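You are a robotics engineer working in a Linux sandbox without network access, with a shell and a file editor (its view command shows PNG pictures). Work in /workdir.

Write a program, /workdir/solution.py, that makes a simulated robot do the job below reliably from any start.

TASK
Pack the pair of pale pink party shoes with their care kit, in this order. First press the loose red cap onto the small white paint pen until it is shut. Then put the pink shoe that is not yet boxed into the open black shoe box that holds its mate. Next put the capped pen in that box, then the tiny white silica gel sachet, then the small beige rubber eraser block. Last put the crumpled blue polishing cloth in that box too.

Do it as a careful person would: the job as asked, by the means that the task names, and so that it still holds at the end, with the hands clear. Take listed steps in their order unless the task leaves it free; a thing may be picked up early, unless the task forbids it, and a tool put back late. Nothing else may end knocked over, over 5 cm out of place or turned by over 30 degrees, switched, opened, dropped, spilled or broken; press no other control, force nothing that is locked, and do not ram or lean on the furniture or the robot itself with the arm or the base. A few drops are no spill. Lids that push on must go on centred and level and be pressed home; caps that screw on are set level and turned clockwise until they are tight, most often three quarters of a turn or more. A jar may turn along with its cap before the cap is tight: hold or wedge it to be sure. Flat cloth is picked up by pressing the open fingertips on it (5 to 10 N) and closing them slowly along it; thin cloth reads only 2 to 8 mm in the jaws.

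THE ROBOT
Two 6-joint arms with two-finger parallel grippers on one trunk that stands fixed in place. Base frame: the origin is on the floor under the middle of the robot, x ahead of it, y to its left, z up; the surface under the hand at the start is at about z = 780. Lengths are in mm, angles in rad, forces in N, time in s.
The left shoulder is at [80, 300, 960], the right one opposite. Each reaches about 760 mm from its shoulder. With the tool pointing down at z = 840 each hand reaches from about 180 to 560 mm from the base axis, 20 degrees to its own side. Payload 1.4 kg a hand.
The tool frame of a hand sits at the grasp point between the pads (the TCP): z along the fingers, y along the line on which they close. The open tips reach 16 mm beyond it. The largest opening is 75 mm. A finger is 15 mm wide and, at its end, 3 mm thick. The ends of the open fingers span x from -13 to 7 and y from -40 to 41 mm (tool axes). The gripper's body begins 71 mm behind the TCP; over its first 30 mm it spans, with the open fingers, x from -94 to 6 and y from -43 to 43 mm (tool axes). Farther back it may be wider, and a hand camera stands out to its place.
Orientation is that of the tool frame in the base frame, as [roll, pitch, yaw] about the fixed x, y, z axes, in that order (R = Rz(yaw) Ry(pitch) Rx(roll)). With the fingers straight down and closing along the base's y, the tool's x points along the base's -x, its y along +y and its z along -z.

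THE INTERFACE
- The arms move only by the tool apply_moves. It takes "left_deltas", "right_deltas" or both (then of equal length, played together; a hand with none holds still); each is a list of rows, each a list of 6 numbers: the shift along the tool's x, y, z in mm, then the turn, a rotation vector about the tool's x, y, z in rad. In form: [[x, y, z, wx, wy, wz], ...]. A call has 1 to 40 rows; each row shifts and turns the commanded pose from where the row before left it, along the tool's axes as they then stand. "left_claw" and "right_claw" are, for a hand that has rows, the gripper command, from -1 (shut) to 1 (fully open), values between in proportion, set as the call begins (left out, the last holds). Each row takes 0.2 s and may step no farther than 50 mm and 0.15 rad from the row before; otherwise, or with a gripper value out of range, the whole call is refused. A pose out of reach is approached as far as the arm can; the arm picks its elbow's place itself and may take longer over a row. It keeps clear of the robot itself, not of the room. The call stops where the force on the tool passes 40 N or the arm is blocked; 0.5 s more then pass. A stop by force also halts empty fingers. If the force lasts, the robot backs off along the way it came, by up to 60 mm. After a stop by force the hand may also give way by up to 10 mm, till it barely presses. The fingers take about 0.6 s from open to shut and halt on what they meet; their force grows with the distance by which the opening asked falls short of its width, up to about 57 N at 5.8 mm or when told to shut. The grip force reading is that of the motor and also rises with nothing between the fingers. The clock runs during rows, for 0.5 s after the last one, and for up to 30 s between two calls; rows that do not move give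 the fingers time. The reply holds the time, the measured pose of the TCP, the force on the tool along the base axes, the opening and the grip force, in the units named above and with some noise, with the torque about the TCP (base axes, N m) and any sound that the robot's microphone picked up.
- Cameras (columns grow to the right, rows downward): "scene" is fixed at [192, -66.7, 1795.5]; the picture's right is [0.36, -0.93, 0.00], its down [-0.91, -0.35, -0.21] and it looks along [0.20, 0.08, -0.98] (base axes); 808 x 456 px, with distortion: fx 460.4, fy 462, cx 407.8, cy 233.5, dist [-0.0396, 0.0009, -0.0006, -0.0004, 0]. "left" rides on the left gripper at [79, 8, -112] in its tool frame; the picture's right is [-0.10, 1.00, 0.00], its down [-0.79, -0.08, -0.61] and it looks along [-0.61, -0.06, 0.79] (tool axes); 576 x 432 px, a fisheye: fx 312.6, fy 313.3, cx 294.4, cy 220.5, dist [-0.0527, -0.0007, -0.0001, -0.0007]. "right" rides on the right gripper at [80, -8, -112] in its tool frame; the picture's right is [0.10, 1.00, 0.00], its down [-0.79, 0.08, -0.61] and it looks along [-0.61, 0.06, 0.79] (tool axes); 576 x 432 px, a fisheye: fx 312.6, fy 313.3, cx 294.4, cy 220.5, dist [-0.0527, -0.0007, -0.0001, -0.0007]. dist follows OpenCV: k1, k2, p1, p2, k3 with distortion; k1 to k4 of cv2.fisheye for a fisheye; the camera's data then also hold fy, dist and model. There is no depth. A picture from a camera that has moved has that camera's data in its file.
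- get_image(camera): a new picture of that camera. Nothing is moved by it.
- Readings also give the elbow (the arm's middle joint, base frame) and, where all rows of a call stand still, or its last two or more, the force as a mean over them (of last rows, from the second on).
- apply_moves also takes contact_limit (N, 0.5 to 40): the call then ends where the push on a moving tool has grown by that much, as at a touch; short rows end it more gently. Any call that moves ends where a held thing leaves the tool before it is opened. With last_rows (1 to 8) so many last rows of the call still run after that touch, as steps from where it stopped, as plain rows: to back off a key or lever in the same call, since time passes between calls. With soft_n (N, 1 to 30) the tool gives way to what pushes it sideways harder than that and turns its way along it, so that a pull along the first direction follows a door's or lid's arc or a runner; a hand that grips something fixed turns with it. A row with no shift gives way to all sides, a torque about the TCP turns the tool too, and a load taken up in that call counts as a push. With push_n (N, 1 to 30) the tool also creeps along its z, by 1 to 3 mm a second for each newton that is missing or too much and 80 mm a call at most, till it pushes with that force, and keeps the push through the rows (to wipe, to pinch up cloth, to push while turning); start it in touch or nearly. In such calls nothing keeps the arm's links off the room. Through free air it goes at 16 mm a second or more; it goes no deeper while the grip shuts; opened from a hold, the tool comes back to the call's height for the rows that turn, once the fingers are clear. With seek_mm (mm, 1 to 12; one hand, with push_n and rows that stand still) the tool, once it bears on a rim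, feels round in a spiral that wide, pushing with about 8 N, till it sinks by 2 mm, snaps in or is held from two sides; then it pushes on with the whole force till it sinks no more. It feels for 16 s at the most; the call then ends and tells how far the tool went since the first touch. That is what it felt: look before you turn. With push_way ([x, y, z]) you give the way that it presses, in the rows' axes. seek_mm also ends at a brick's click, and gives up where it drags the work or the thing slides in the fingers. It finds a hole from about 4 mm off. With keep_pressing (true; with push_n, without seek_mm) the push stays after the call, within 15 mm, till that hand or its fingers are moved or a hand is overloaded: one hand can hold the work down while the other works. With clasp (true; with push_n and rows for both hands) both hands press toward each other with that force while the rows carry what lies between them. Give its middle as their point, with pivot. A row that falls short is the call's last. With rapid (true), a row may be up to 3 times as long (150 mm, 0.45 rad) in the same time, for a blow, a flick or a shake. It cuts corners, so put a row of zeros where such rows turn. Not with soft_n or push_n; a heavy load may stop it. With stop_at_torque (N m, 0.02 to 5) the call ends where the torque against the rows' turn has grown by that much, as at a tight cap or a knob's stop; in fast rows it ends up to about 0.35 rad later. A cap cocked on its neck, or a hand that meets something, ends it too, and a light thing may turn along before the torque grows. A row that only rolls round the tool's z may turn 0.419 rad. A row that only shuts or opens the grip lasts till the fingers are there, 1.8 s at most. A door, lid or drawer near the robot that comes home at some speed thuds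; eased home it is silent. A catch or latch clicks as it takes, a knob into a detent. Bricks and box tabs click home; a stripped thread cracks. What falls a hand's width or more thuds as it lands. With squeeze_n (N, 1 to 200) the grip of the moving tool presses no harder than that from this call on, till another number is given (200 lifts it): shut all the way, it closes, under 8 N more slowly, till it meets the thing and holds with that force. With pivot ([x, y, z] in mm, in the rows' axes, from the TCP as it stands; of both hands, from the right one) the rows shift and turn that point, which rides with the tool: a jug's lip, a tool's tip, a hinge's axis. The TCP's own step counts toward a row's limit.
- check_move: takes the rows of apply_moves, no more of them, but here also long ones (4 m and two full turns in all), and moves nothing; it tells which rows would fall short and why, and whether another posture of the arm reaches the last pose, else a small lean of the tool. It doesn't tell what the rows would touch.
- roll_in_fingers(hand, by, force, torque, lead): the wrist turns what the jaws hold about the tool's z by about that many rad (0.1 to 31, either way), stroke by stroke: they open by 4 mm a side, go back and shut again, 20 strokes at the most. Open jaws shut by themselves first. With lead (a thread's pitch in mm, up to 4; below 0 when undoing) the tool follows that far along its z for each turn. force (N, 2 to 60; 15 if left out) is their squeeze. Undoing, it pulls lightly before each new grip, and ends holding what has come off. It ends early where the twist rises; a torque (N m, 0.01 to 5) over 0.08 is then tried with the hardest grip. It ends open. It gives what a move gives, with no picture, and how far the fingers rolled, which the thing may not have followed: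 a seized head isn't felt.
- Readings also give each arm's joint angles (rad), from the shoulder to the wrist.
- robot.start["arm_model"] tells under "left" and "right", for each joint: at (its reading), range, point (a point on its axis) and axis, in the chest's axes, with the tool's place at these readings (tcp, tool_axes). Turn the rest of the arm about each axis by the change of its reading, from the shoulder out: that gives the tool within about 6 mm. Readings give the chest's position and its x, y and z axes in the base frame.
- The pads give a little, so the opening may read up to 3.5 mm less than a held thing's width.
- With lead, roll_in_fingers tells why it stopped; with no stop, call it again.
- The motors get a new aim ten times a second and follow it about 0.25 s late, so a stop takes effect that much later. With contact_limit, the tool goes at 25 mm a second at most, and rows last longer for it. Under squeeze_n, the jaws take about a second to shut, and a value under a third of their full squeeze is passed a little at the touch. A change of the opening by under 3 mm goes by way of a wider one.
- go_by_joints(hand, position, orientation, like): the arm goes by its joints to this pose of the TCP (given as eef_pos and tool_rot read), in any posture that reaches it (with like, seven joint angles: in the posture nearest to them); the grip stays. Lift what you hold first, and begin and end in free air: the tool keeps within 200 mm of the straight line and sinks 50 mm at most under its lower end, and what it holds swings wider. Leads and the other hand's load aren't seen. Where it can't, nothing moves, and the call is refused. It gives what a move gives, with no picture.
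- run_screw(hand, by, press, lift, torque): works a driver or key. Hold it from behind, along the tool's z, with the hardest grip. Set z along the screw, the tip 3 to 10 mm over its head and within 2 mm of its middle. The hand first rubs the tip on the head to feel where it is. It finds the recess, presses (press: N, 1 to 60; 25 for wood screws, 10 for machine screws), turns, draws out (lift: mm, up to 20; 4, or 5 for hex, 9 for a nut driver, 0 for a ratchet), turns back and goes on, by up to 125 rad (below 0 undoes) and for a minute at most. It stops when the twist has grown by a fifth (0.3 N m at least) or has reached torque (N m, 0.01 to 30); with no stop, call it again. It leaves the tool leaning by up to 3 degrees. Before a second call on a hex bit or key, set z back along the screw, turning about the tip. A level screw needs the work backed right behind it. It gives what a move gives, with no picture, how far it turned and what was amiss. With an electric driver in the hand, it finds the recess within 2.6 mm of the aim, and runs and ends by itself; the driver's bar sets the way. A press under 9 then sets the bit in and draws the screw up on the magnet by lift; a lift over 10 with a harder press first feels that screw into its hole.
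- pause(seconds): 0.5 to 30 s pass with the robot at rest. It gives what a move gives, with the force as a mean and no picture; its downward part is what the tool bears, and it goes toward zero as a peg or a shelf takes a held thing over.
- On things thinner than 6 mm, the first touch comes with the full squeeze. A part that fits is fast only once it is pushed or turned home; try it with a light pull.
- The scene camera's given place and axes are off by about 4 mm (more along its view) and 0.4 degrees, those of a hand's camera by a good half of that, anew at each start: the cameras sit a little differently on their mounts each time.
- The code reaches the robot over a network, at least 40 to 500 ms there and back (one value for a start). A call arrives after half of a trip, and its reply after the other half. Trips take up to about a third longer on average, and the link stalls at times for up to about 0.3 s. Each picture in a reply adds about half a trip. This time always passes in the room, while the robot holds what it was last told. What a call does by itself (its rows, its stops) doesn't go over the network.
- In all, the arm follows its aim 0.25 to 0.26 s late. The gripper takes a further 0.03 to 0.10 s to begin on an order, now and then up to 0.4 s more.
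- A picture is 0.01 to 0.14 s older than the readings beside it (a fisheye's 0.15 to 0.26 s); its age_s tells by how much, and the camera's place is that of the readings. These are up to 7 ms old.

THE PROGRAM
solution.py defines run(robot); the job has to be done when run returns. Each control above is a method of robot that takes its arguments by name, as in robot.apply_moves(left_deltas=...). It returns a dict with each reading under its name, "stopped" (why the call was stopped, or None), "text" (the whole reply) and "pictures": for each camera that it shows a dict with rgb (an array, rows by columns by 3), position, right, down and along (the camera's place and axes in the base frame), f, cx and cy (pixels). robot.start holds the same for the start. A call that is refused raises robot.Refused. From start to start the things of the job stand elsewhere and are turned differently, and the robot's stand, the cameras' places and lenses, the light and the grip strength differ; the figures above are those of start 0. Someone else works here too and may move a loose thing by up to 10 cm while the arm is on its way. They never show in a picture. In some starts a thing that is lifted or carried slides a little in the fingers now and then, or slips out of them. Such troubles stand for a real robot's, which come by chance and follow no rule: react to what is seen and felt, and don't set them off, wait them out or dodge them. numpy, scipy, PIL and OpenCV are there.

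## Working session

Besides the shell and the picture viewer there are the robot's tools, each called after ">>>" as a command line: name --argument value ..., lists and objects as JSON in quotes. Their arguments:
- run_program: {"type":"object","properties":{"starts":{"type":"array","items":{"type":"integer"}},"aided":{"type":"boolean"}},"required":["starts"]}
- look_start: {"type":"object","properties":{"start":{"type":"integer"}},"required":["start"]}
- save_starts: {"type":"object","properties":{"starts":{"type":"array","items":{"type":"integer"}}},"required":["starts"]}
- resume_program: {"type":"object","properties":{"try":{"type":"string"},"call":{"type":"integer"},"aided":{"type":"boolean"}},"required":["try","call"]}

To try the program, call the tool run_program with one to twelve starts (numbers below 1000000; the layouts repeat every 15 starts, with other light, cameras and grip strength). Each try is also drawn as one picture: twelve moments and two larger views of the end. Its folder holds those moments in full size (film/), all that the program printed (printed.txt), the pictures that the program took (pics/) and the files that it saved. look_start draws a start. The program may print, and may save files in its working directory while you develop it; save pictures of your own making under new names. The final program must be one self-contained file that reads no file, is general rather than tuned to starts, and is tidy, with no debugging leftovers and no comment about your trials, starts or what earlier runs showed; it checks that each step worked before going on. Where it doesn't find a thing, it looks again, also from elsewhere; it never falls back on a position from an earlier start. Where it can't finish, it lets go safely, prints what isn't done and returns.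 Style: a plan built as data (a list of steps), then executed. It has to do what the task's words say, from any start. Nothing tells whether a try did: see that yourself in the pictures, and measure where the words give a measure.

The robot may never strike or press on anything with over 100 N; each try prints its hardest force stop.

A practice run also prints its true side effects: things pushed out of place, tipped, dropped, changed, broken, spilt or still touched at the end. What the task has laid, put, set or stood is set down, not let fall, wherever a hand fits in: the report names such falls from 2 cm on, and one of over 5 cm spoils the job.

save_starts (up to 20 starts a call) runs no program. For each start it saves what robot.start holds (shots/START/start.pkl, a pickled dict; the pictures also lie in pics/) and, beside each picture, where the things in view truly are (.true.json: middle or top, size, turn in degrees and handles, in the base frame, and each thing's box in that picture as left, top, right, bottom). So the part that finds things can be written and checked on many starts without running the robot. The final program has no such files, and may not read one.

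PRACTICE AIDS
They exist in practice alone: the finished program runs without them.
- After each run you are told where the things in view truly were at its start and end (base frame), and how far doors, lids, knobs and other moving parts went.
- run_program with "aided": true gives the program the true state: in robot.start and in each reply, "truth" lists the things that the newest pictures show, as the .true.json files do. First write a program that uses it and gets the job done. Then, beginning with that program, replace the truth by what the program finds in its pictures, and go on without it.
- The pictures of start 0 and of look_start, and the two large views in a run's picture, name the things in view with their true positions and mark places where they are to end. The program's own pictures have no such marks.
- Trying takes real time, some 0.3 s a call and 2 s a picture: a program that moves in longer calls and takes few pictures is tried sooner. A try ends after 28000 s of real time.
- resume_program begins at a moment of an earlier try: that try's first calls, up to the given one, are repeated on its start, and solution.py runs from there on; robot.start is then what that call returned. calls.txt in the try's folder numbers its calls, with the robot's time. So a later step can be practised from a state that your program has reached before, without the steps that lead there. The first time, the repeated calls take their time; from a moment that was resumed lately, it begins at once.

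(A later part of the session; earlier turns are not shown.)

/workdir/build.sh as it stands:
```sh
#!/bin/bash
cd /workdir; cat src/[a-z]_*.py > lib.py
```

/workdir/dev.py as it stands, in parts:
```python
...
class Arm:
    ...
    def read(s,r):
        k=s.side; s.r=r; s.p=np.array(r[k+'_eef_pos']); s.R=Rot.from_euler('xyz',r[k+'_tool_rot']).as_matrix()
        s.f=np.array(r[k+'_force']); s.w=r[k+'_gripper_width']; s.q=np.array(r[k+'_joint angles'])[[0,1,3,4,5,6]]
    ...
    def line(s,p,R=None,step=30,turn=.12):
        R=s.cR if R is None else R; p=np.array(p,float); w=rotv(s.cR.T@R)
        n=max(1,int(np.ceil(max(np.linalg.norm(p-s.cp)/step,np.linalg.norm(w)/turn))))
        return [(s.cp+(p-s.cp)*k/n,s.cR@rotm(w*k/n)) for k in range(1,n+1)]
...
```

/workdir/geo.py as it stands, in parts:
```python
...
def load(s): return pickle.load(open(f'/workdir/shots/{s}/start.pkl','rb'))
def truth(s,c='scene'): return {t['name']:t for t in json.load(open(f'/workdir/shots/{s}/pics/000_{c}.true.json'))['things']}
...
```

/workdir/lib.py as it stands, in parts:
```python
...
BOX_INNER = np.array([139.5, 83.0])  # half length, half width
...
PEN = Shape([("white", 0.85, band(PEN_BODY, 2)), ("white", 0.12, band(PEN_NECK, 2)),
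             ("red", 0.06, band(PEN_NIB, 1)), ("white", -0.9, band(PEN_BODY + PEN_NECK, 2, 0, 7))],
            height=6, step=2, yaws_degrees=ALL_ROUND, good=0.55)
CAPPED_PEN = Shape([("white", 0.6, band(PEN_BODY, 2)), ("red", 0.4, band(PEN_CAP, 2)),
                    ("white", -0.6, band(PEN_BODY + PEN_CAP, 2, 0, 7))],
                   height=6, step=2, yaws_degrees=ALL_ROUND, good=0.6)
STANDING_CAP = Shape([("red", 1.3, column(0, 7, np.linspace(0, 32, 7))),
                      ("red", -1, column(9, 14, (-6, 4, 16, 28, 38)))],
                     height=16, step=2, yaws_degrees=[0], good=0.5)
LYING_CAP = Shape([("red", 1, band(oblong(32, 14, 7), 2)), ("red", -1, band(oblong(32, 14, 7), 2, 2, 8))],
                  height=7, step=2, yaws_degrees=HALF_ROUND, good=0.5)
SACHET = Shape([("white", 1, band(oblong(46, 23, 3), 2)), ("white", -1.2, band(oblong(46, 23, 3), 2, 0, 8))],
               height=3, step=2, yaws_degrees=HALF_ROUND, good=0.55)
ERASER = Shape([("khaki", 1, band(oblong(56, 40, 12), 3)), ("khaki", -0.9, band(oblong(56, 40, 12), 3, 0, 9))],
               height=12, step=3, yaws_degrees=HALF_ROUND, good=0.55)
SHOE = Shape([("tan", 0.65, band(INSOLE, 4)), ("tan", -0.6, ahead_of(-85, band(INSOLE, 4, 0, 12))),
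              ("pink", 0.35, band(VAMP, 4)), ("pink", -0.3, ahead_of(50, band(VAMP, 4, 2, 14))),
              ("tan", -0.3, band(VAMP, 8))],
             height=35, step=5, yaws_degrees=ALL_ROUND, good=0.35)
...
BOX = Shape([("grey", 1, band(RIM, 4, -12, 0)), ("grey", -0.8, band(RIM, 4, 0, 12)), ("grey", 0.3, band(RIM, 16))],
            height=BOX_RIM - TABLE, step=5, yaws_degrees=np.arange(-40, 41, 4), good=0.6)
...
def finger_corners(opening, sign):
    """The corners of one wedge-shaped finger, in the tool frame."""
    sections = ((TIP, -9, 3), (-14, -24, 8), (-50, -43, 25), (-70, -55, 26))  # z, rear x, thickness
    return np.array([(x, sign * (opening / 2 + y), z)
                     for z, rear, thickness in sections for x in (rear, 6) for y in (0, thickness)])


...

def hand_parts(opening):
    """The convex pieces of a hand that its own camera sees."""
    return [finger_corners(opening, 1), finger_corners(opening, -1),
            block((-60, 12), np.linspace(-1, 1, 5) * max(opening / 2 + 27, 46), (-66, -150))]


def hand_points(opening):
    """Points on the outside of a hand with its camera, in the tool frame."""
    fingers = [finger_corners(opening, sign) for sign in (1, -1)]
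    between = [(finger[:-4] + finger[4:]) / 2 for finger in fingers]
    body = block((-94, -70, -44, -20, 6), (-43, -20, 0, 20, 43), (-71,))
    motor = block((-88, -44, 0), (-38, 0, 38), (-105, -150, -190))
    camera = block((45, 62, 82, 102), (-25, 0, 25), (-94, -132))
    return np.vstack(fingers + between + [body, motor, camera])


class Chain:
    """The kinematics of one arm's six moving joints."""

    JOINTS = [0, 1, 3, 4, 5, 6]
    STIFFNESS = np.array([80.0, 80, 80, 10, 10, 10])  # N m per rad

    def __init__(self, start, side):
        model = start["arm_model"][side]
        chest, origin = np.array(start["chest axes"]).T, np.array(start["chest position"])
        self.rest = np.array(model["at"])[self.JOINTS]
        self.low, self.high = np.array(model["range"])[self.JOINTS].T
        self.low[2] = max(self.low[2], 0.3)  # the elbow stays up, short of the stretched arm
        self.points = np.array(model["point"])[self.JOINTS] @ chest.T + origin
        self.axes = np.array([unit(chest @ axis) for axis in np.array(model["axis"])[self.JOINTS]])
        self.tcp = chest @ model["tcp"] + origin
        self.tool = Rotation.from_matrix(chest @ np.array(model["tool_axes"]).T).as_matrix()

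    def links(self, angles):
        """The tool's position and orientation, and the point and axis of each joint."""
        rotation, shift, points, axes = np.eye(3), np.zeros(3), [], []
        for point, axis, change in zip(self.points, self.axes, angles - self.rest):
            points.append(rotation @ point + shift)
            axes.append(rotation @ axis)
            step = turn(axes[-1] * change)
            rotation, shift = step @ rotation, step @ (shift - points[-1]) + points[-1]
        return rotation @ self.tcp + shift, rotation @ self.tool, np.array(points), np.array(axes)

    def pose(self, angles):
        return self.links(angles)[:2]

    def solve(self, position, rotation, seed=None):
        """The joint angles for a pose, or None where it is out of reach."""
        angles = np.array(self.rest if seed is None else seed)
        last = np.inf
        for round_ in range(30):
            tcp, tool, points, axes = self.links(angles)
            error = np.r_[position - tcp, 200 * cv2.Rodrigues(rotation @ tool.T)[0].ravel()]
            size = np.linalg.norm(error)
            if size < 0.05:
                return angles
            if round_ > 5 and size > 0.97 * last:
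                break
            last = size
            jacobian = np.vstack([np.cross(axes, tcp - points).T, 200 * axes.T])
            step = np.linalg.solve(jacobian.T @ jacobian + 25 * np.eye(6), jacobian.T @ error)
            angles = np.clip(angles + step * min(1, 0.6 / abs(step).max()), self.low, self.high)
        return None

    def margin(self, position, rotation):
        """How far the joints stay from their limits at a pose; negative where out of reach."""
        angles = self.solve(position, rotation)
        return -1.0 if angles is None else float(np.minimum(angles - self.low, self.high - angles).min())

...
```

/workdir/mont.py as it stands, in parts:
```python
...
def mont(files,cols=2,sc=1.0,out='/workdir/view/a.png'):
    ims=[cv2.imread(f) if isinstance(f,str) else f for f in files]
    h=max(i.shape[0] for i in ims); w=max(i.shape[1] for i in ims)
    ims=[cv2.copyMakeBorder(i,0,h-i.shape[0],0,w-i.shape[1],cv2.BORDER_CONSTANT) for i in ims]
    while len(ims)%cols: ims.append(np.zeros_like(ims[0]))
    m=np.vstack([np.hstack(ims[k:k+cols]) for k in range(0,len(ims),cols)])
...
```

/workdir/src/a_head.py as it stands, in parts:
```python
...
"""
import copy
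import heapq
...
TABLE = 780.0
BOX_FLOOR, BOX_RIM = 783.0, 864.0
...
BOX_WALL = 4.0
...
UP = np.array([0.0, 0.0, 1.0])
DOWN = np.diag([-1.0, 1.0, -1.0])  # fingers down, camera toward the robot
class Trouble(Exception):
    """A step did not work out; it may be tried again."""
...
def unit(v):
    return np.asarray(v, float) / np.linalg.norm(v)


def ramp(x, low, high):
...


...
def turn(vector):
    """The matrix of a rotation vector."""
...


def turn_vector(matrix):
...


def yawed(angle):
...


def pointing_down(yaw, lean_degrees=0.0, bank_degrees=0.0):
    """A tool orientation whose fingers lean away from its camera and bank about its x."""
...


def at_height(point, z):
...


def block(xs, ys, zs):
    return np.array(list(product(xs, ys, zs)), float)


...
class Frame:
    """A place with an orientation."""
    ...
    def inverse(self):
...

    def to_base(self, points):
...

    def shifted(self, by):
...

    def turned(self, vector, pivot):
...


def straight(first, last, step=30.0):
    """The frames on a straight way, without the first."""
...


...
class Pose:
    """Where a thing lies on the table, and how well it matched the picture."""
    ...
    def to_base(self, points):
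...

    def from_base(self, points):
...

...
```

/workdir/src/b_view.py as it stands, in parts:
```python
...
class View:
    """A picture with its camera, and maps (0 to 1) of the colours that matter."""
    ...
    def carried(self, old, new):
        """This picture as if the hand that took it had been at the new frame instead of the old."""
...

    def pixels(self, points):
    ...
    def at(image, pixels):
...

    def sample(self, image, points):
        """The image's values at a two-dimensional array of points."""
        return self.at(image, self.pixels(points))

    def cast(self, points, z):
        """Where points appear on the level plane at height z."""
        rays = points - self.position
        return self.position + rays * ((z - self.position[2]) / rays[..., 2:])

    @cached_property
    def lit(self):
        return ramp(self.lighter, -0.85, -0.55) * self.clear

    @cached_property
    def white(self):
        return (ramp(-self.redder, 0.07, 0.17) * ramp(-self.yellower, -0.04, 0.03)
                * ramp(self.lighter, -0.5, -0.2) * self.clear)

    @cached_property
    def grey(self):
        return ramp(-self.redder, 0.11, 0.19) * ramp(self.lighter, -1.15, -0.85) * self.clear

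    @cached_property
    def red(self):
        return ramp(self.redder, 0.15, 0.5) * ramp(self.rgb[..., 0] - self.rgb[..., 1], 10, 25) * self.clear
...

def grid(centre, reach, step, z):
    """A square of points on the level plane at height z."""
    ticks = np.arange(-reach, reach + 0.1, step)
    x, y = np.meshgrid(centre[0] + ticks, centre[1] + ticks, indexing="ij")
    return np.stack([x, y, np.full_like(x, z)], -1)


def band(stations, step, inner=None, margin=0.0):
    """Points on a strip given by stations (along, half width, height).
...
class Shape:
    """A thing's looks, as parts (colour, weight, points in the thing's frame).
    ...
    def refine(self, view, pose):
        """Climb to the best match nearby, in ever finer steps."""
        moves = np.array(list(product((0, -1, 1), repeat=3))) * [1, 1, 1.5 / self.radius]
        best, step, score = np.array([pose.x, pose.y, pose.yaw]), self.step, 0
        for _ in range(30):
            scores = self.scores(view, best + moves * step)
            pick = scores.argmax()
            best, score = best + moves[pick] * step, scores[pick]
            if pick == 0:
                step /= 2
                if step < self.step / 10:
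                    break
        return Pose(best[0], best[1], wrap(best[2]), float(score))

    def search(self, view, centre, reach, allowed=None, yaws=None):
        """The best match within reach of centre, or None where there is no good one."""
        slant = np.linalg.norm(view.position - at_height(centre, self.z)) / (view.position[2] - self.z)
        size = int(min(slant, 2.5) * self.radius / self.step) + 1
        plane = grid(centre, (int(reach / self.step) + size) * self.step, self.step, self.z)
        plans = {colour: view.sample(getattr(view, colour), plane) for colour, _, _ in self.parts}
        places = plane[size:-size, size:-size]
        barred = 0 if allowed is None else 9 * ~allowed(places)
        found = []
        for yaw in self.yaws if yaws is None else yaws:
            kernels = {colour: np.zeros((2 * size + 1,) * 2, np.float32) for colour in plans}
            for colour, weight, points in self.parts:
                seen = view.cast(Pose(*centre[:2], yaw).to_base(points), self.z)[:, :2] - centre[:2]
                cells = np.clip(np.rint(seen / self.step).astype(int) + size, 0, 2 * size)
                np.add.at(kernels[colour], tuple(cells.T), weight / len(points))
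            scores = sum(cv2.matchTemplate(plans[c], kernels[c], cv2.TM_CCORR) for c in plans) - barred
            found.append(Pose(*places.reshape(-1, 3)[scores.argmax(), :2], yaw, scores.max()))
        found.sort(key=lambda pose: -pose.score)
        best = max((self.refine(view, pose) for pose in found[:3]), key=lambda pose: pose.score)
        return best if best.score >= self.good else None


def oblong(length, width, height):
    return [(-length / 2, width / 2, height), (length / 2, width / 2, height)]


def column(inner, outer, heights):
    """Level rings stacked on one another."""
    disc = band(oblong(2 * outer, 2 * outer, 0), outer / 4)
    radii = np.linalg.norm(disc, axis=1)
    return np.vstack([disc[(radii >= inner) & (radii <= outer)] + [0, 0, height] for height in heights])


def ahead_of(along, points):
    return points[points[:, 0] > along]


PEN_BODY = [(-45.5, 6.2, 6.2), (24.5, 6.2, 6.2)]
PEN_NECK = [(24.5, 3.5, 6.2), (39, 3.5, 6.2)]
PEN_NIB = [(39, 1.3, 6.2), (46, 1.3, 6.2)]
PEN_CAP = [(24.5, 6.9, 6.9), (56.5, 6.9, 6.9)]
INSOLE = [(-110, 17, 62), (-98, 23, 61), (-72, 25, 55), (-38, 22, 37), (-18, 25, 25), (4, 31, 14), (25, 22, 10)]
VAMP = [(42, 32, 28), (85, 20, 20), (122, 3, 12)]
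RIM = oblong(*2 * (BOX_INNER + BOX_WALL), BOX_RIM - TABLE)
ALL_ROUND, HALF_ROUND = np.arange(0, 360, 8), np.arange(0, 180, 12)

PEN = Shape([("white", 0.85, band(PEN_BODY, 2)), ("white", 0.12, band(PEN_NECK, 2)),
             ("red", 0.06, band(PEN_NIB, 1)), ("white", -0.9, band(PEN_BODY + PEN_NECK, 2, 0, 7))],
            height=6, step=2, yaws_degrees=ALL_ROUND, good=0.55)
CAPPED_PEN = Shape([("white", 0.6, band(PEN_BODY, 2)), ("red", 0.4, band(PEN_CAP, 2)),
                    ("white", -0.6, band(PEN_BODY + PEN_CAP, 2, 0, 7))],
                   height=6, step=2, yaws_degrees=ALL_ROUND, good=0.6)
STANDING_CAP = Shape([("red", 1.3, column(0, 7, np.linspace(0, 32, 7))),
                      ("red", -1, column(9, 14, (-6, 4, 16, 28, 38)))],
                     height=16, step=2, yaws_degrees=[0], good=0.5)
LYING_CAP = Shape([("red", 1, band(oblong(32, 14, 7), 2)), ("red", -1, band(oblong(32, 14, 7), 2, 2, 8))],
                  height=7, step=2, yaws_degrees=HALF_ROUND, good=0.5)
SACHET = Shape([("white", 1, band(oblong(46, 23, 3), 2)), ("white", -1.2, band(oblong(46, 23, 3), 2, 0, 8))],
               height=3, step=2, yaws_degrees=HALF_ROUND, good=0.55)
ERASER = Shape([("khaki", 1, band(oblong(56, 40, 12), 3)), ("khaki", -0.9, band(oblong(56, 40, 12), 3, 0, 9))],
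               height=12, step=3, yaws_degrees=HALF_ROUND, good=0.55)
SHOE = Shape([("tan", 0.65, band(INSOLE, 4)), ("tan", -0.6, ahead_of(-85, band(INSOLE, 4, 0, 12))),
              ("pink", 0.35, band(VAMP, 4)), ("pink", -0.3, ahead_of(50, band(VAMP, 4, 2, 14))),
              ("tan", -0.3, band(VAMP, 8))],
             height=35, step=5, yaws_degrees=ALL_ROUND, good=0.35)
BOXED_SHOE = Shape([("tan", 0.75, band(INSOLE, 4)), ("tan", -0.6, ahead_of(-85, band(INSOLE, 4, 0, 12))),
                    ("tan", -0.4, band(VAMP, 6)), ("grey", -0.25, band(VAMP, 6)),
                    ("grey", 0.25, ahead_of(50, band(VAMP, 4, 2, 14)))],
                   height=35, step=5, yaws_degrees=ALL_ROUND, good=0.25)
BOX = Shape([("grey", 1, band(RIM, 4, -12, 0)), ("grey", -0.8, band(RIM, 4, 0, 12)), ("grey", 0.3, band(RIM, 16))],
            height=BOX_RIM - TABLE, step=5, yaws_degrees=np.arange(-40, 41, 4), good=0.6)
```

View /workdir/view/a.png

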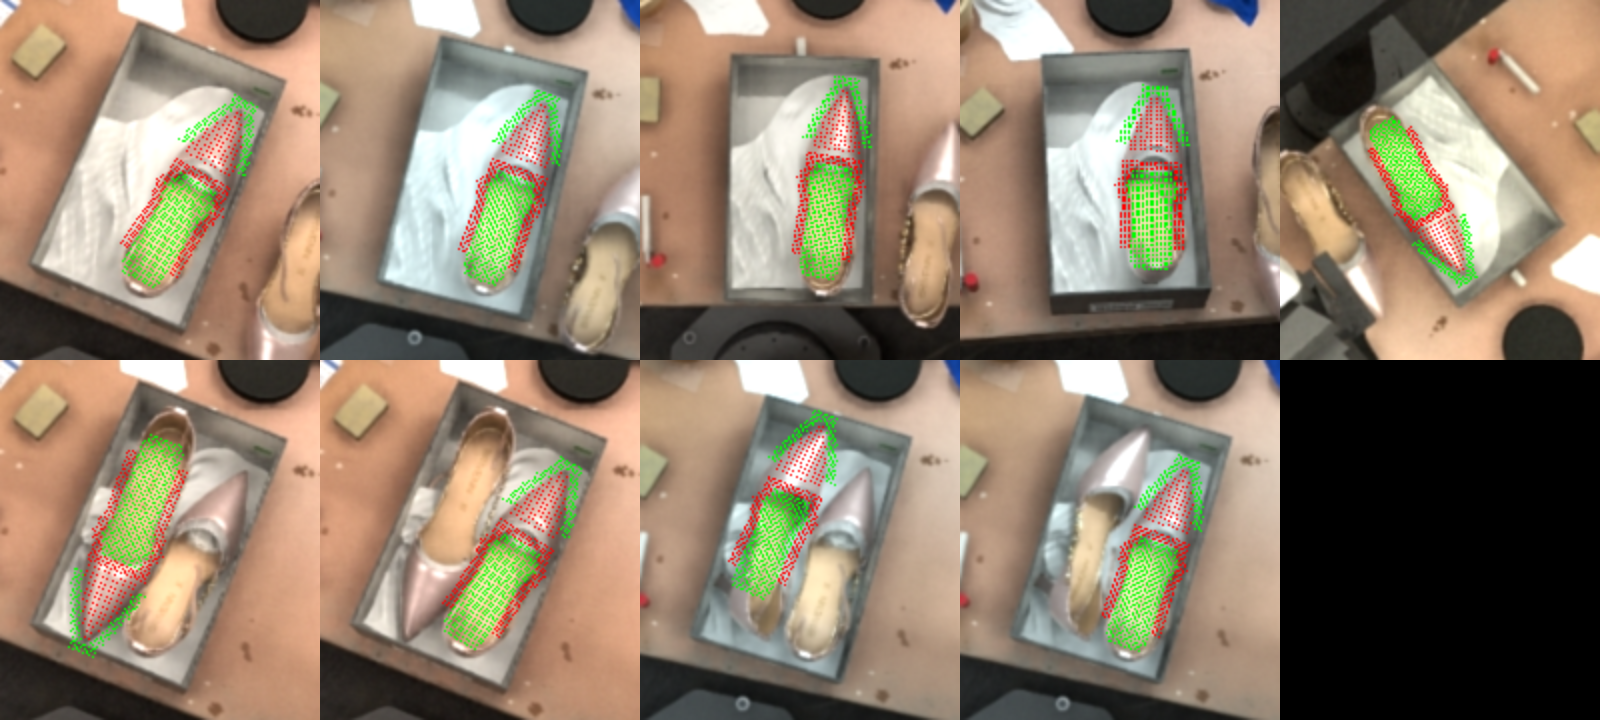

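```bash
cd /workdir; cat > t7.py <<'E'
from dbg import *; from geo import load,truth
ims=[]
for s in (0,2,3,4,7,21,38,55):
    v=View(load(s)['pictures']['scene']); P=grid([500,0],480,3,780)[60:-40]
    f=lambda m:v.sample(m,P)[::-1,::-1]
    rgb=f(v.rgb)[...,::-1].astype(np.uint8); b=f(v.bare); bl=v.sample(v.blue,P)[::-1,::-1]
    c=cv2.morphologyEx((b<.5).astype(np.uint8),cv2.MORPH_OPEN,cv2.getStructuringElement(cv2.MORPH_ELLIPSE,(15,15)))
    ims+=[rgb,np.dstack([bl*255,b*255,c*255]).astype(np.uint8)]
mont(ims,4,1.3)
E
python3 t7.py
cat > t8.py <<'E'
from dbg import *; from geo import load,truth; import time
res={}
for s in range(0,60,2):
    v=View(load(s)['pictures']['scene']); box=BOX.search(v,np.array([430,-30.]),160)
    near=lambda P:(np.hypot(P[...,0]-60,abs(P[...,1])-300)<620)&(P[...,0]>230)&~(abs(box.from_base(P)[...,:2])<BOX_INNER+10).all(-1)
    for k,sh in dict(pen=PEN,capped=CAPPED_PEN,cap=STANDING_CAP,lying=LYING_CAP,sachet=SACHET,eraser=ERASER,shoe=SHOE).items():
        sh.good=-9; t=time.time(); p=sh.search(v,np.array([450,0.]),400,near); t=time.time()-t
        q=sh.search(v,np.array([450,0.]),400,lambda P:near(P)&(np.linalg.norm(P[...,:2]-p.xy,axis=-1)>(130 if k=='shoe' else 70)))
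        res.setdefault(k,[]).append([s,p.score,p.x,p.y,q.score,q.x,q.y,t])
for k,r in res.items():
    r=np.array(r); print(k,'t',r[:,-1].mean().round(2),'best',r[r[:,1].argmin(),:4],r[r[:,1].argmax(),:4],'range',r[:,2:4].min(0),r[:,2:4].max(0),'\n   second',r[np.argsort(-r[:,4])[:4]][:,[0,4,5,6]].tolist())
E
python3 t8.py | sed 's/\(\.[0-9][0-9]\)[0-9]*/\1/g'
```

```text
pen t 0.41 best [ 58.     0.72 344.   137.5 ] [ 48.     0.88 344.75 137.25] range [336.5  132.25] [409.   197.25] 
   second [[46.0, 0.67, 411.75, -149.0], [48.0, 0.65, 388.0, 263.0], [56.0, 0.65, 421.5, -151.0], [6.0, 0.63, 406.0, -157.5]]
capped t 0.31 best [ 58.     0.5  342.5  137.25] [ 20.     0.64 342.   193.75] range [ 334.75 -401.  ] [545.25 196.75] 
   second [[28.0, 0.60, 473.0, -421.0], [34.0, 0.60, 445.0, -408.0], [2.0, 0.54, 407.5, 144.0], [4.0, 0.49, 450.5, -391.75]]
cap t 0.05 best [ 36.     0.77 303.   131.25] [  8.     1.17 309.25 120.75] range [300.75 115.25] [373.25 180.5 ] 
   second [[54.0, 0.74, 418.0, -382.0], [24.0, 0.41, 418.25, -377.0], [0.0, 0.18, 414.0, -386.75], [48.0, 0.16, 245.25, -275.25]]
lying t 0.1 best [ 36.     0.27 302.   133.75] [ 34.     0.76 304.25 119.5 ] range [298.75 117.  ] [370.   183.75] 
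   second [[54.0, 0.40, 419.0, -384.0], [24.0, 0.30, 423.5, -389.5], [48.0, 0.15, 243.5, -284.5], [38.0, 0.12, 228.0, -325.25]]
sachet t 0.1 best [ 42.     0.57 476.75 286.5 ] [ 48.     0.94 570.   179.25] range [320.75 170.75] [585.25 336.  ] 
   second [[48.0, 0.77, 412.0, 265.25], [22.0, 0.66, 297.0, 385.75], [50.0, 0.63, 630.5, 277.75], [26.0, 0.61, 633.5, 222.5]]
eraser t 0.07 best [ 58.     0.77 463.5   96.75] [ 54.     0.86 514.88 202.5 ] range [370.88  79.5 ] [572.25 208.88] 
   second [[4.0, 0.32, 486.37, -407.62], [20.0, 0.27, 667.5, 199.12], [52.0, 0.26, 388.87, -375.37], [14.0, 0.25, 641.62, 185.25]]
shoe t 0.13 best [  12.      0.59  367.5  -218.12] [  22.      0.75  377.5  -223.12] range [ 332.5  -251.25] [ 429.38 -144.38] 
   second [[52.0, 0.56, 462.5, -269.37], [22.0, 0.54, 465.0, -256.25], [56.0, 0.52, 458.75, -254.37], [18.0, 0.51, 445.0, -268.12]]
```

View /workdir/view/a.png

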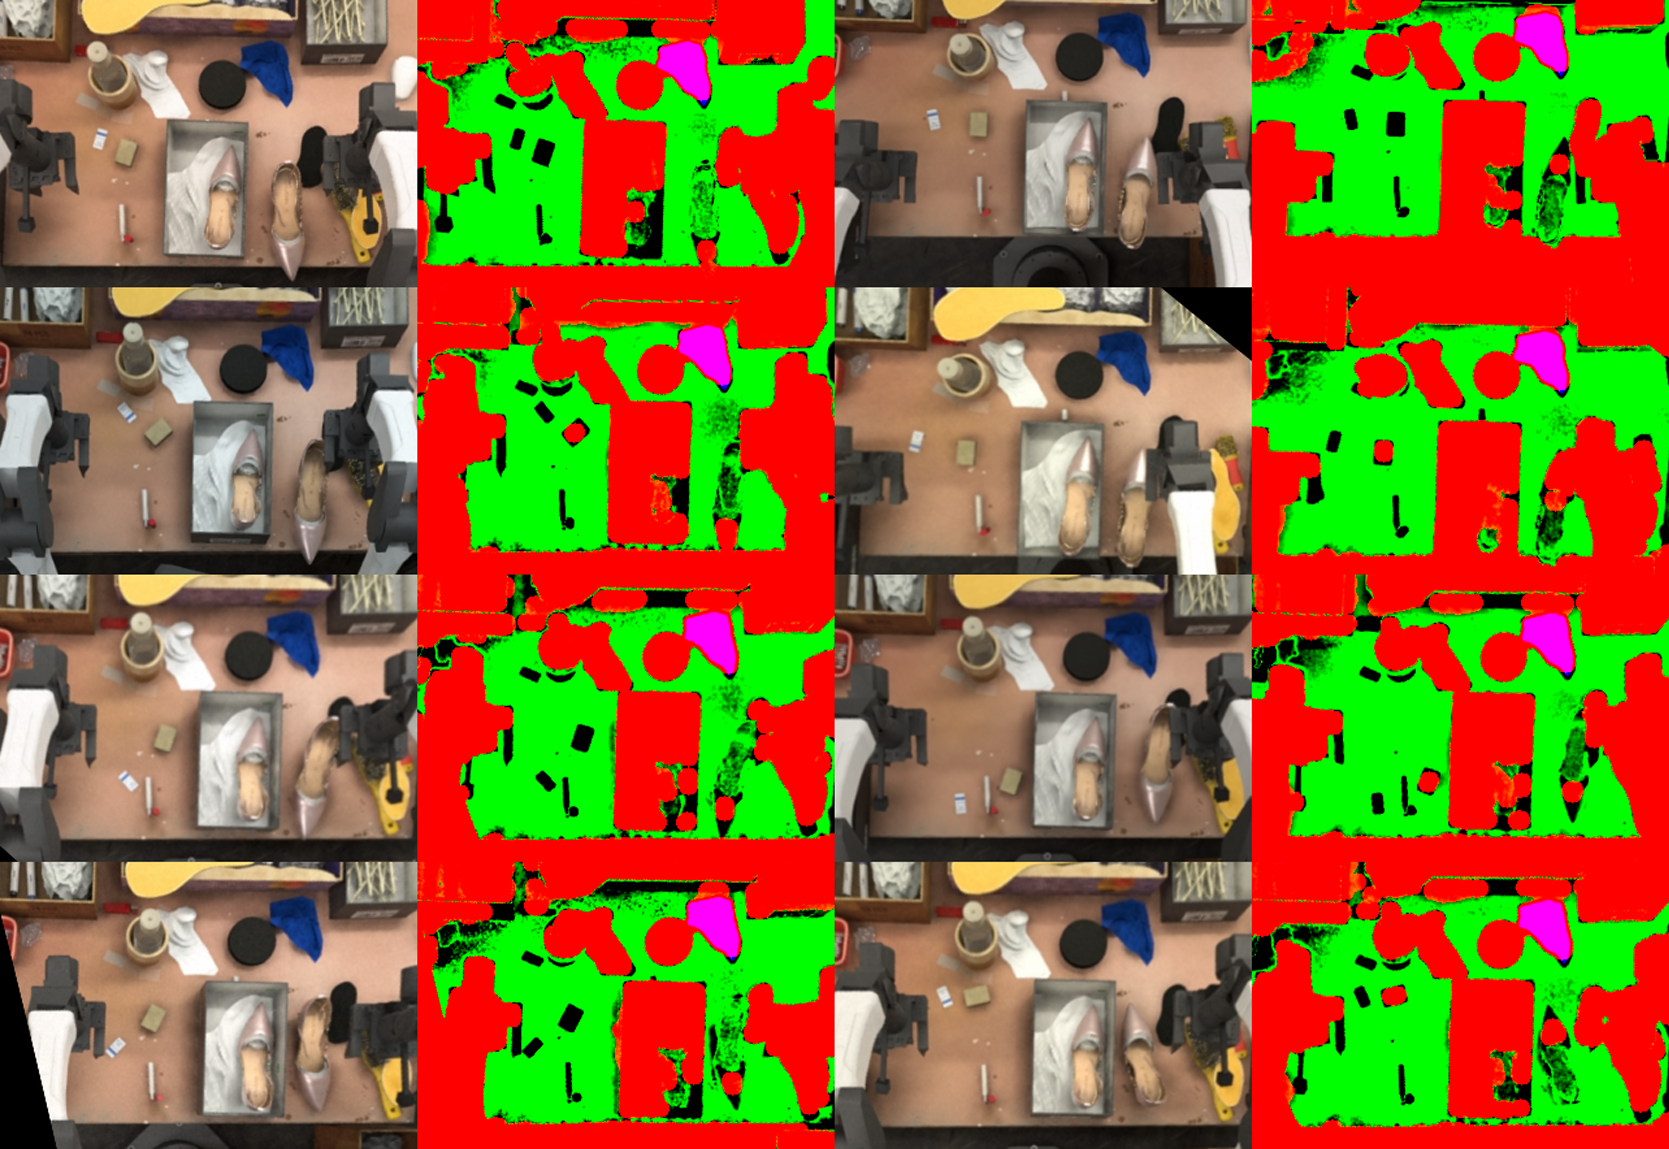

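```bash
cd /workdir; python3 - <<'E'
s=open('src/b_view.py').read()
i=s.index('PEN = Shape(['); j=s.index('SHOE = Shape([("tan", 0.65')
s=s[:i]+'''PEN = Shape([("white", 0.85, band(PEN_BODY, 2)), ("white", 0.12, band(PEN_NECK, 2)),
             ("red", 0.06, band(PEN_NIB, 1)), ("white", -0.7, band(PEN_BODY + PEN_NECK, 2, 0, 7)),
             ("covered", -0.4, band(PEN_BODY, 3, 4, 12))],
            height=6, step=2, yaws_degrees=ALL_ROUND, good=0.5)
CAPPED_PEN = Shape([("white", 0.65, band(PEN_BODY, 2)), ("red", 0.45, band(PEN_CAP, 2)),
                    ("white", -0.5, band(PEN_BODY + PEN_CAP, 2, 0, 7)),
                    ("covered", -0.4, band(PEN_BODY + PEN_CAP, 3, 4, 12))],
                   height=6, step=2, yaws_degrees=ALL_ROUND, good=0.55)
STANDING_CAP = Shape([("red", 1.3, column(0, 7, np.linspace(0, 32, 7))),
                      ("red", -0.9, column(9, 14, (-6, 4, 16, 28, 38))), ("covered", -0.4, column(16, 24, (16,)))],
                     height=16, step=2, yaws_degrees=[0], good=0.45)
LYING_CAP = Shape([("red", 1, band(oblong(32, 14, 7), 2)), ("red", -0.9, band(oblong(32, 14, 7), 2, 2, 8)),
                   ("covered", -0.4, band(oblong(32, 14, 7), 3, 6, 15))],
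                  height=7, step=2, yaws_degrees=HALF_ROUND, good=0.45)
SACHET = Shape([("white", 0.8, band(oblong(46, 23, 3), 2)), ("bluish", 0.6, band(oblong(46, 23, 3), 2)),
                ("white", -0.7, band(oblong(46, 23, 3), 2, 0, 8)), ("covered", -0.4, band(oblong(46, 23, 3), 3, 3, 15))],
               height=3, step=2, yaws_degrees=HALF_ROUND, good=0.55)
ERASER = Shape([("khaki", 1, band(oblong(56, 40, 12), 3)), ("khaki", -0.9, band(oblong(56, 40, 12), 3, 0, 9))],
               height=12, step=3, yaws_degrees=HALF_ROUND, good=0.5)
'''+s[j:]
i=s.index('    @cached_property\n    def bare'); j=s.index('def grid(')
s=s[:i]+'''    @cached_property
    def covered(self):
        """All that is not the bare table top."""
        along, across = self.yellower + 0.4 * self.redder, self.redder - 0.25 * self.yellower
        return self.clear - ramp(-abs(along - 0.03), -0.2, -0.15) * ramp(-abs(across), -0.09, -0.06) * self.lit


'''+s[j:]
s=s.replace('''    @cached_property
    def khaki''','''    @cached_property
    def bluish(self):
        return ramp(-self.redder - self.yellower, 0.5, 0.65) * self.lit

    @cached_property
    def khaki''')
open('src/b_view.py','w').write(s)
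E
./build.sh; python3 t8.py | sed 's/\(\.[0-9][0-9]\)[0-9]*/\1/g'; python3 - <<'E'
from dbg import *; from geo import load,truth
for s in range(0,60,3):
    v=View(load(s)['pictures']['scene']); t=truth(s).get('silica gel sachet')
    if not t: continue
    p=SACHET.search(v,np.array(t['centre'][:2]),20); P=p.to_base(band(oblong(46,23,3),2))[None]
    print(s,round(p.score,2),np.percentile(v.sample(-v.redder-v.yellower,P),[10,50,80,95]),v.sample(v.bluish,P).mean().round(2),v.sample(v.white,P).mean().round(2))
E
```

```text
pen t 0.77 best [ 30.    0.7 349.  189. ] [ 48.     0.85 344.75 137.25] range [336.75 132.25] [409.25 197.25] 
   second [[48.0, 0.63, 372.75, 264.5], [46.0, 0.49, 412.25, -149.25], [56.0, 0.47, 423.0, -151.0], [6.0, 0.46, 405.75, -157.5]]
capped t 0.55 best [ 58.     0.52 342.5  137.25] [ 20.     0.69 342.25 193.75] range [335.25 131.25] [407.75 196.  ] 
   second [[2.0, 0.38, 547.25, -401.5], [48.0, 0.33, 388.75, 263.75], [34.0, 0.32, 455.5, -400.5], [12.0, 0.32, 597.0, 35.5]]
cap t 0.08 best [ 36.     0.7  303.   131.25] [  8.     1.12 309.25 120.75] range [300.75 115.25] [373.25 180.75] 
   second [[54.0, 0.35, 418.0, -382.0], [24.0, 0.03, 420.25, -380.0], [4.0, 0.0, 420.0, 252.0], [0.0, 0.0, 492.0, 124.0]]
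lying t 0.18 best [ 36.     0.24 302.   133.75] [ 34.     0.72 303.5  119.75] range [299.5  118.25] [372.  184.5] 
   second [[24.0, 0.01, 422.5, -387.75], [54.0, 0.00, 418.75, -384.0], [4.0, 0.0, 484.0, -166.0], [0.0, 0.0, 318.0, 274.0]]
sachet t 0.27 best [ 42.     0.41 629.25 219.75] [ 48.     0.84 569.75 179.  ] range [321.   170.75] [629.25 336.25] 
   second [[50.0, 0.49, 630.25, 278.0], [48.0, 0.48, 627.0, 221.25], [22.0, 0.48, 639.5, 228.25], [26.0, 0.47, 633.5, 222.5]]
eraser t 0.09 best [ 58.     0.77 463.5   96.75] [ 54.     0.86 514.88 202.5 ] range [370.88  79.5 ] [572.25 208.88] 
   second [[4.0, 0.32, 486.37, -407.62], [20.0, 0.27, 667.5, 199.12], [52.0, 0.26, 388.87, -375.37], [14.0, 0.25, 641.62, 185.25]]
shoe t 0.18 best [  12.      0.59  367.5  -218.12] [  22.      0.75  377.5  -223.12] range [ 332.5  -251.25] [ 429.38 -144.38] 
   second [[52.0, 0.56, 462.5, -269.37], [22.0, 0.54, 465.0, -256.25], [56.0, 0.52, 458.75, -254.37], [18.0, 0.51, 445.0, -268.12]]
0 0.81 [0.27 0.45 0.49 0.75] 0.14 0.94
3 0.81 [0.28 0.45 0.53 0.77] 0.15 0.95
6 0.8 [0.32 0.46 0.52 0.7 ] 0.15 0.96
9 0.74 [0.29 0.46 0.51 0.87] 0.16 0.94
12 0.75 [0.3  0.44 0.48 0.57] 0.06 0.95
15 0.81 [0.27 0.44 0.5  0.79] 0.15 0.95
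18 0.79 [0.29 0.45 0.51 0.66] 0.13 0.95
21 0.8 [0.31 0.45 0.51 0.69] 0.14 0.96
24 0.62 [0.27 0.44 0.48 0.67] 0.11 0.84
27 0.78 [0.27 0.43 0.49 0.69] 0.13 0.92
30 0.79 [0.26 0.42 0.47 0.75] 0.13 0.94
33 0.8 [0.29 0.44 0.51 0.78] 0.15 0.96
36 0.81 [0.33 0.45 0.5  0.67] 0.13 0.98
39 0.77 [0.28 0.43 0.5  0.71] 0.14 0.95Traceback (most recent call last):
  File "<stdin>", line 5, in <module>
AttributeError: 'NoneType' object has no attribute 'to_base'
```

```bash
cd /workdir; python3 - <<'E'
from dbg import *; from geo import load,truth
ims=[];R=[]
SACHET.good=-9
for s in range(60):
    v=View(load(s)['pictures']['scene']); T={}
    for k in range(s%15,60,15):
        for cam in('left','right','scene'): T.update(truth(k,cam))
    t=T['silica gel sachet']; p=SACHET.search(v,np.array(t['centre'][:2]),20); R.append((p.score,s,v,p))
R.sort(key=lambda r:r[0]); print([(round(r[0],2),r[1]) for r in R[:12]])
for sc,s,v,p in R[:5]:
    c=v.pixels(p.to_base([0,0,0])).astype(int); cr=lambda m:cv2.resize(np.ascontiguousarray(m[c[1]-40:c[1]+40,c[0]-40:c[0]+40]),None,fx=4,fy=4,interpolation=cv2.INTER_NEAREST)
    ims+=[cr(v.rgb[...,::-1].astype(np.uint8)),cr((np.dstack([v.bluish,v.white,v.covered])*255).astype(np.uint8))]
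mont(ims,4,1)
E
```

```text
[(0.32, 42), (0.5, 44), (0.53, 49), (0.62, 24), (0.7, 19), (0.73, 59), (0.73, 57), (0.74, 9), (0.75, 12), (0.75, 58), (0.76, 5), (0.76, 4)]
```

View /workdir/view/a.png

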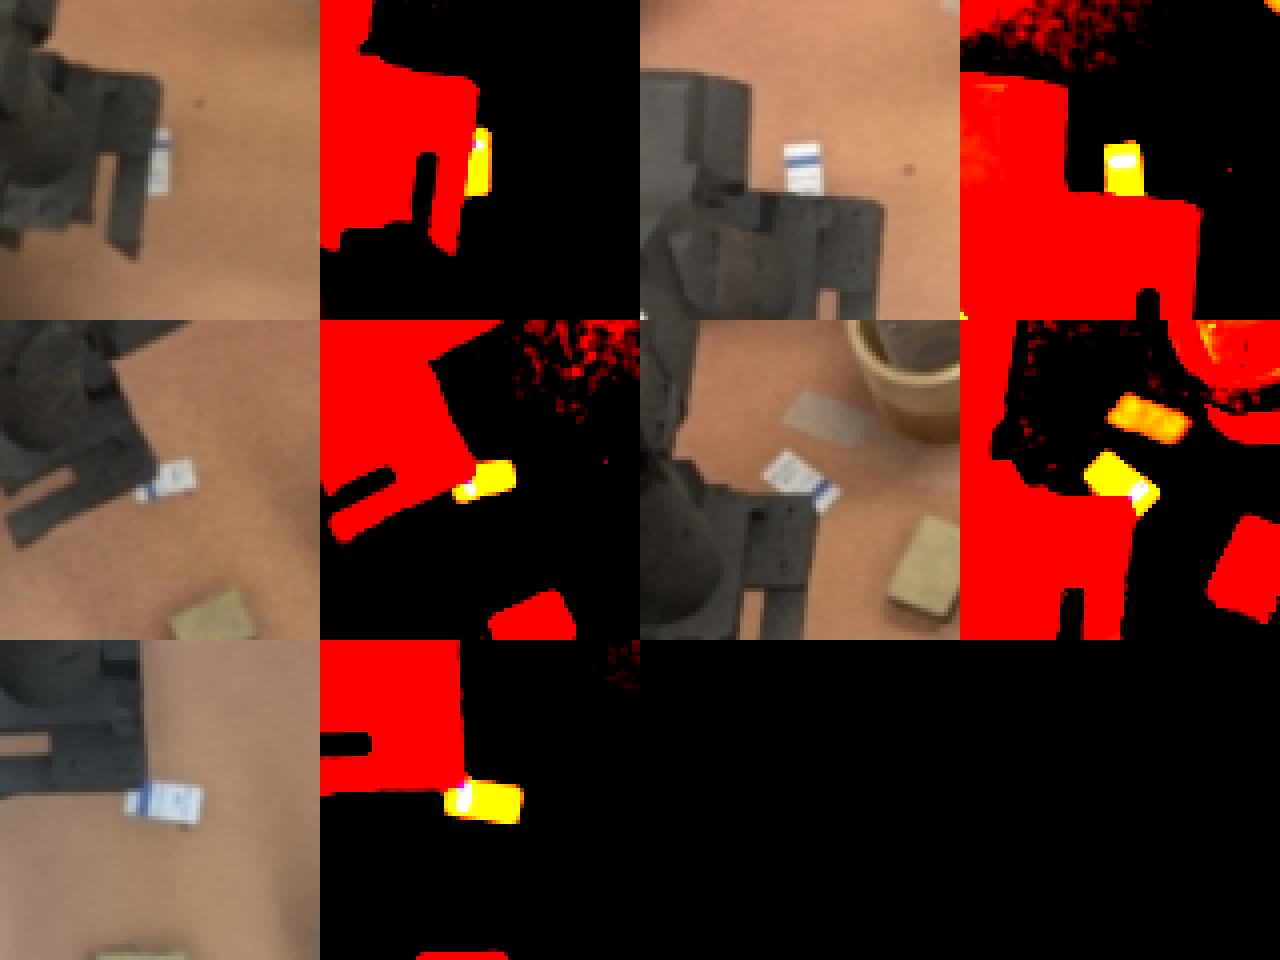

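```bash
cd /workdir; python3 - <<'E'
s=open('src/b_view.py').read()
s=s.replace('''        moves = np.array(list(product((0, -1, 1), repeat=3))) * [1, 1, 1.5 / self.radius]
''','''        moves = block(*[(0, -1, 1)] * 3) * [1, 1, 1.5 / self.radius if len(self.yaws) > 1 else 0]
''')
s=s.replace('''        return best if best.score >= self.good else None

''','''        return best if best.score >= self.good else None

    def confirm(self, view, pose):
        """The thing's pose as this picture shows it, or None where it is no longer about there."""
        turns = (-10, 0, 10) if len(self.yaws) > 1 else (0,)
        return self.search(view, pose.xy, 24, yaws=pose.yaw + np.radians(turns))


class BluePatch:
    """The looks of the cloth. Its pose is the nearest point that lies well inside it."""

    STEP = 3

    def patch(self, view, centre, reach, z):
        """A level plane's points, and which of them the largest blue patch covers."""
        plane = grid(centre, reach, self.STEP, z)
        _, labels = cv2.connectedComponents((view.sample(view.blue, plane) > 0.5).astype(np.uint8))
        areas = np.bincount(labels.ravel())[1:] * self.STEP ** 2
        return plane, labels == (areas.argmax() + 1 if areas.max(initial=0) > 1200 else -1)

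    def search(self, view, centre, reach, allowed=None):
        plane, covered = self.patch(view, centre, reach, TABLE + 12)
        if allowed is not None:
            covered &= allowed(plane)
        if not covered.any():
            return None
        depth = cv2.distanceTransform(covered.astype(np.uint8), cv2.DIST_L2, 5) * self.STEP
        merit = np.minimum(depth, 24) + 0.1 * depth - 0.25 * plane[..., 0]
        return Pose(*plane[covered][merit[covered].argmax(), :2], 0, 1)

    @staticmethod
    def confirm(view, pose):
        return pose if view.sample(view.blue, grid(pose.xy, 12, 3, TABLE + 8)).mean() > 0.5 else None

''')
s=s.replace("height=3, step=2, yaws_degrees=HALF_ROUND, good=0.55)","height=3, step=2, yaws_degrees=HALF_ROUND, good=0.58)")
s=s.replace("height=35, step=5, yaws_degrees=ALL_ROUND, good=0.25)","height=35, step=5, yaws_degrees=ALL_ROUND, good=0.3)")
s=s.replace("BOX = Shape(","CLOTH = BluePatch()\nBOX = Shape(")
open('src/b_view.py','w').write(s)

s=open('src/d_arm.py').read()
i=s.index('def block('); j=s.index('def hand_parts'); s=s[:i]+s[j:]
i=s.index('def hand_points'); j=s.index('class Chain')
s=s[:i]+'''def hand_points(opening):
    """Points close together on the underside of a hand with its camera, in the tool frame."""
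    parts = [block(np.linspace(-94, 6, 9), np.linspace(-43, 43, 8), (-71,)),
             block((-88, -44, 0), (-38, 0, 38), (-105, -150, -190)),
             block(np.linspace(45, 102, 5), np.linspace(-25, 25, 5), (-94, -132))]
    for sign in (1, -1):
        corners = finger_corners(opening, sign)
        edges = np.vstack(np.linspace(corners[:-4], corners[4:], 4))
        parts += [edges, (edges[1::4] + edges[3::4]) / 2]
    return np.vstack(parts)


'''+s[j:]
s=s.replace('''        """The tool's position and orientation, and the point and axis of each joint."""''','''        """The tool's frame, and the point and axis of each joint."""''')
s=s.replace('''        return rotation @ self.tcp + shift, rotation @ self.tool, np.array(points), np.array(axes)

    def pose(self, angles):
        return self.links(angles)[:2]

    def solve(self, position, rotation, seed=None):
        """The joint angles for a pose, or None where it is out of reach."""
        angles = np.array(self.rest if seed is None else seed)
''','''        return Frame(shift, rotation) @ self.tool, np.array(points), np.array(axes)

    def frame(self, angles):
        return self.links(angles)[0]

    def solve(self, goal):
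        """The joint angles for a frame of the tool, or None where it is out of reach."""
        angles = self.rest
''')
s=s.replace('''        self.tcp = chest @ model["tcp"] + origin
        self.tool = Rotation.from_matrix(chest @ np.array(model["tool_axes"]).T).as_matrix()
''','''        self.tool = Frame(chest @ model["tcp"] + origin,
                          Rotation.from_matrix(chest @ np.array(model["tool_axes"]).T).as_matrix())
''')
s=s.replace('''            tcp, tool, points, axes = self.links(angles)
            error = np.r_[position - tcp, 200 * cv2.Rodrigues(rotation @ tool.T)[0].ravel()]
''','''            tool, points, axes = self.links(angles)
            swing = cv2.Rodrigues(goal.rotation @ tool.rotation.T)[0].ravel()
            error = np.r_[goal.position - tool.position, 200 * swing]
''').replace('np.cross(axes, tcp - points).T','np.cross(axes, tool.position - points).T')
i=s.index('    def margin(')
s=s[:i]+'''    def reaches(self, goal, margin=0.08):
        """Whether the tool gets there with the joints that far from their limits."""
        angles = self.solve(goal)
        return angles is not None and np.minimum(angles - self.low, self.high - angles).min() >= margin

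    def pushing(self, angles, force, point):
        """The frame to command so that the soft joints, staying at these angles, exert the force."""
        _, points, axes = self.links(angles)
        return self.frame(angles + np.cross(axes, point - points) @ force / 1000 / self.STIFFNESS)
'''
open('src/d_arm.py','w').write(s)
E
cat > src/c_edges.py <<'E'


def rim_samples():
    """Points along the outer edge of the box's rim, and the outward direction at each."""
    half, points, outward = BOX_INNER + BOX_WALL, [], []
    for axis, sign in product((0, 1), (1, -1)):
        normal, along = sign * np.eye(3)[axis], np.eye(3)[1 - axis]
        for step in np.arange(8 - half[1 - axis], half[1 - axis] - 7, 8):
            points.append(normal * half[axis] + along * step + (BOX_RIM - TABLE) * UP)
            outward.append(normal)
    return np.array(points), np.array(outward)


def find_rim(view, box, reach):
    """Rim points whose edge is seen within reach of them, with its pixels and its normals there."""
    points, outward = rim_samples()
    points, outward = box.to_base(points), outward @ yawed(box.yaw).T
    steps = np.arange(-reach - 6, reach + 6.1, 0.5)
    lines = points[:, None] + steps[:, None] * outward[:, None]
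    falling = np.r_[np.ones(12), 0, -np.ones(12)][None] / 12
    edge = (cv2.filter2D(view.sample(view.grey, lines), -1, falling)
            - 3 * cv2.blur(1 - view.sample(view.clear, lines), (25, 1)) - 0.003 * abs(steps))[:, 12:-12]
    seen = edge.max(1) > 0.45
    found = lines[seen, edge[seen].argmax(1) + 12]
    pixels = view.pixels(found)
    normals = (view.pixels(found + np.cross(outward[seen], UP)) - pixels)[:, ::-1] * [1, -1]
    return points[seen], pixels, normals / np.linalg.norm(normals, axis=1, keepdims=True)


class Strip:
    """A picture redrawn along a line in space: rows run along the line, columns across it."""

    STEP = 0.25

    def __init__(self, view, image, origin, way, span, half_width):
        self.origin, self.way = origin, way
        self.side = unit(np.cross(way, origin - view.position))
        self.along = np.arange(span[0], span[1] + 0.01, self.STEP)
        self.across = np.arange(-half_width, half_width + 0.01, self.STEP)
        self.values = view.sample(image, origin + self.along[:, None, None] * way + self.across[:, None] * self.side)

    def point(self, along, across):
        return self.origin + along * self.way + across * self.side

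    def mean(self, length, width):
        """The mean over a window around each sample."""
        return cv2.blur(self.values, (int(width / self.STEP) | 1, int(length / self.STEP) | 1))

    def steps(self):
        """How fast the values rise across the line."""
        return cv2.Sobel(self.values, cv2.CV_32F, 1, 0) / 2

    def fit_axis(self, strength, edges, slack, slant):
        """The axis whose edges (from, to, offset, weight) are the strongest, as a point and a direction."""
        offsets, slopes = np.arange(-slack, slack + 0.01, 0.1), np.arange(-slant, slant, 0.005)
        total = np.zeros((len(slopes), len(offsets)))
        for first, last, offset, weight in edges:
            for row in np.nonzero((self.along >= first) & (self.along <= last))[0][::2]:
                total += weight * np.interp(offsets + offset + slopes[:, None] * self.along[row],
                                            self.across, strength[row])
        slope, offset = np.unravel_index(total.argmax(), total.shape)
        return self.point(0, offsets[offset]), unit(self.way + slopes[slope] * self.side)


def find_nib(view, tip, way, reach):
    """The tip of the held pen's red nib, and the way that the pen points."""
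    strip = Strip(view, view.red, tip - 3.5 * way, way, (-reach - 4, reach + 4), reach + 4)
    merit = 1.4 * strip.mean(6, 2) - 1.9 * strip.mean(7.5, 8)
    row, col = np.unravel_index(merit.argmax(), merit.shape)
    if merit[row, col] < 0.15:
        raise Trouble("the pen's nib is not seen")
    rows, cols = slice(max(row - 18, 0), row + 19), slice(max(col - 10, 0), col + 11)
    weights = strip.values[rows, cols] * (strip.values[rows, cols] > 0.25 * strip.values[rows, cols].max())
    middle = strip.point(np.average(strip.along[rows], weights=weights.sum(1)),
                         np.average(strip.across[cols], weights=weights.sum(0)))
    strip = Strip(view, np.log(view.rgb + 10), middle, way, (-51, 0), 20)
    edges = [(first, last, sign * radius, 1) for first, last, radius in ((-50, -20, 6.2), (-14, -5, 3.5))
             for sign in (1, -1)]
    middle, way = strip.fit_axis(np.minimum(np.linalg.norm(strip.steps(), axis=2), 0.5), edges, 1, 0.2)
    return middle + 3.5 * way, way


def find_mouth(view, mouth, way, reach):
    """The middle of the held cap's mouth, and the way into it."""
    red = ramp(view.redder, 0.05, 0.75) * ramp(view.rgb[..., 0] - view.rgb[..., 1], 5, 20)
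    strip = Strip(view, red, mouth, way, (-reach - 5, reach + 5), reach + 6)
    filled = strip.mean(5, 11)
    rise = filled[20:] - filled[:-20]
    row, col = np.unravel_index(rise.argmax(), rise.shape)
    if rise[row, col] < 0.35:
        raise Trouble("the cap's mouth is not seen")
    strip = Strip(view, red, strip.point(strip.along[row + 10], strip.across[col]), way, (0, 23), 16)
    return strip.fit_axis(strip.steps(), [(2, 22, -6.9, 1), (2, 22, 6.9, -1)], 4, 0.22)
E
cat > src/e_hand.py <<'E'


def drive(paths, **options):
    """Play paths of equal length together, given for each hand as frames of its readings."""
    hands = list(paths)
    for first in range(0, len(paths[hands[0]]), 40):
        rows = {f"{hand.side}_deltas": hand.rows(paths[hand][first:first + 40]) for hand in hands}
        try:
            reply = hands[0].robot.apply_moves(**rows, **options)
        except hands[0].robot.Refused as refusal:
            raise Trouble(f"a move was refused: {refusal}")
        for hand in hands:
            hand.read(reply)
            hand.aim = hand.reading if reply["stopped"] else paths[hand][first:first + 40][-1]
        if reply["stopped"]:
            raise Trouble(f"a move was stopped: {reply['stopped']}")
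    return reply


@dataclass
class Load:
    """What a hand holds: the thing's frame in the tool frame, and the grasp that took it."""
    thing: "Thing"
    grip: "Grip"
    frame: Frame
    taken_at: Frame


class Hand:
    """An arm with its gripper and camera. Its frames are true ones, but for reading and aim."""

    CRUISE = 945.0  # the grasp point's height for travel, over the box and the heels in it
    SHAKE = np.array([0.014, 0.016, 0.016, 0.02, 0.02, 0.02])  # beyond the joints' friction
    FIRST_DOUBT = np.array([8, 8, 6, 0.05, 0.05, 0.05])
    LATER_DOUBT = np.array([4, 4, 3, 0.02, 0.02, 0.02])

    def __init__(self, robot, side):
        self.robot, self.side, self.chain = robot, side, Chain(robot.start, side)
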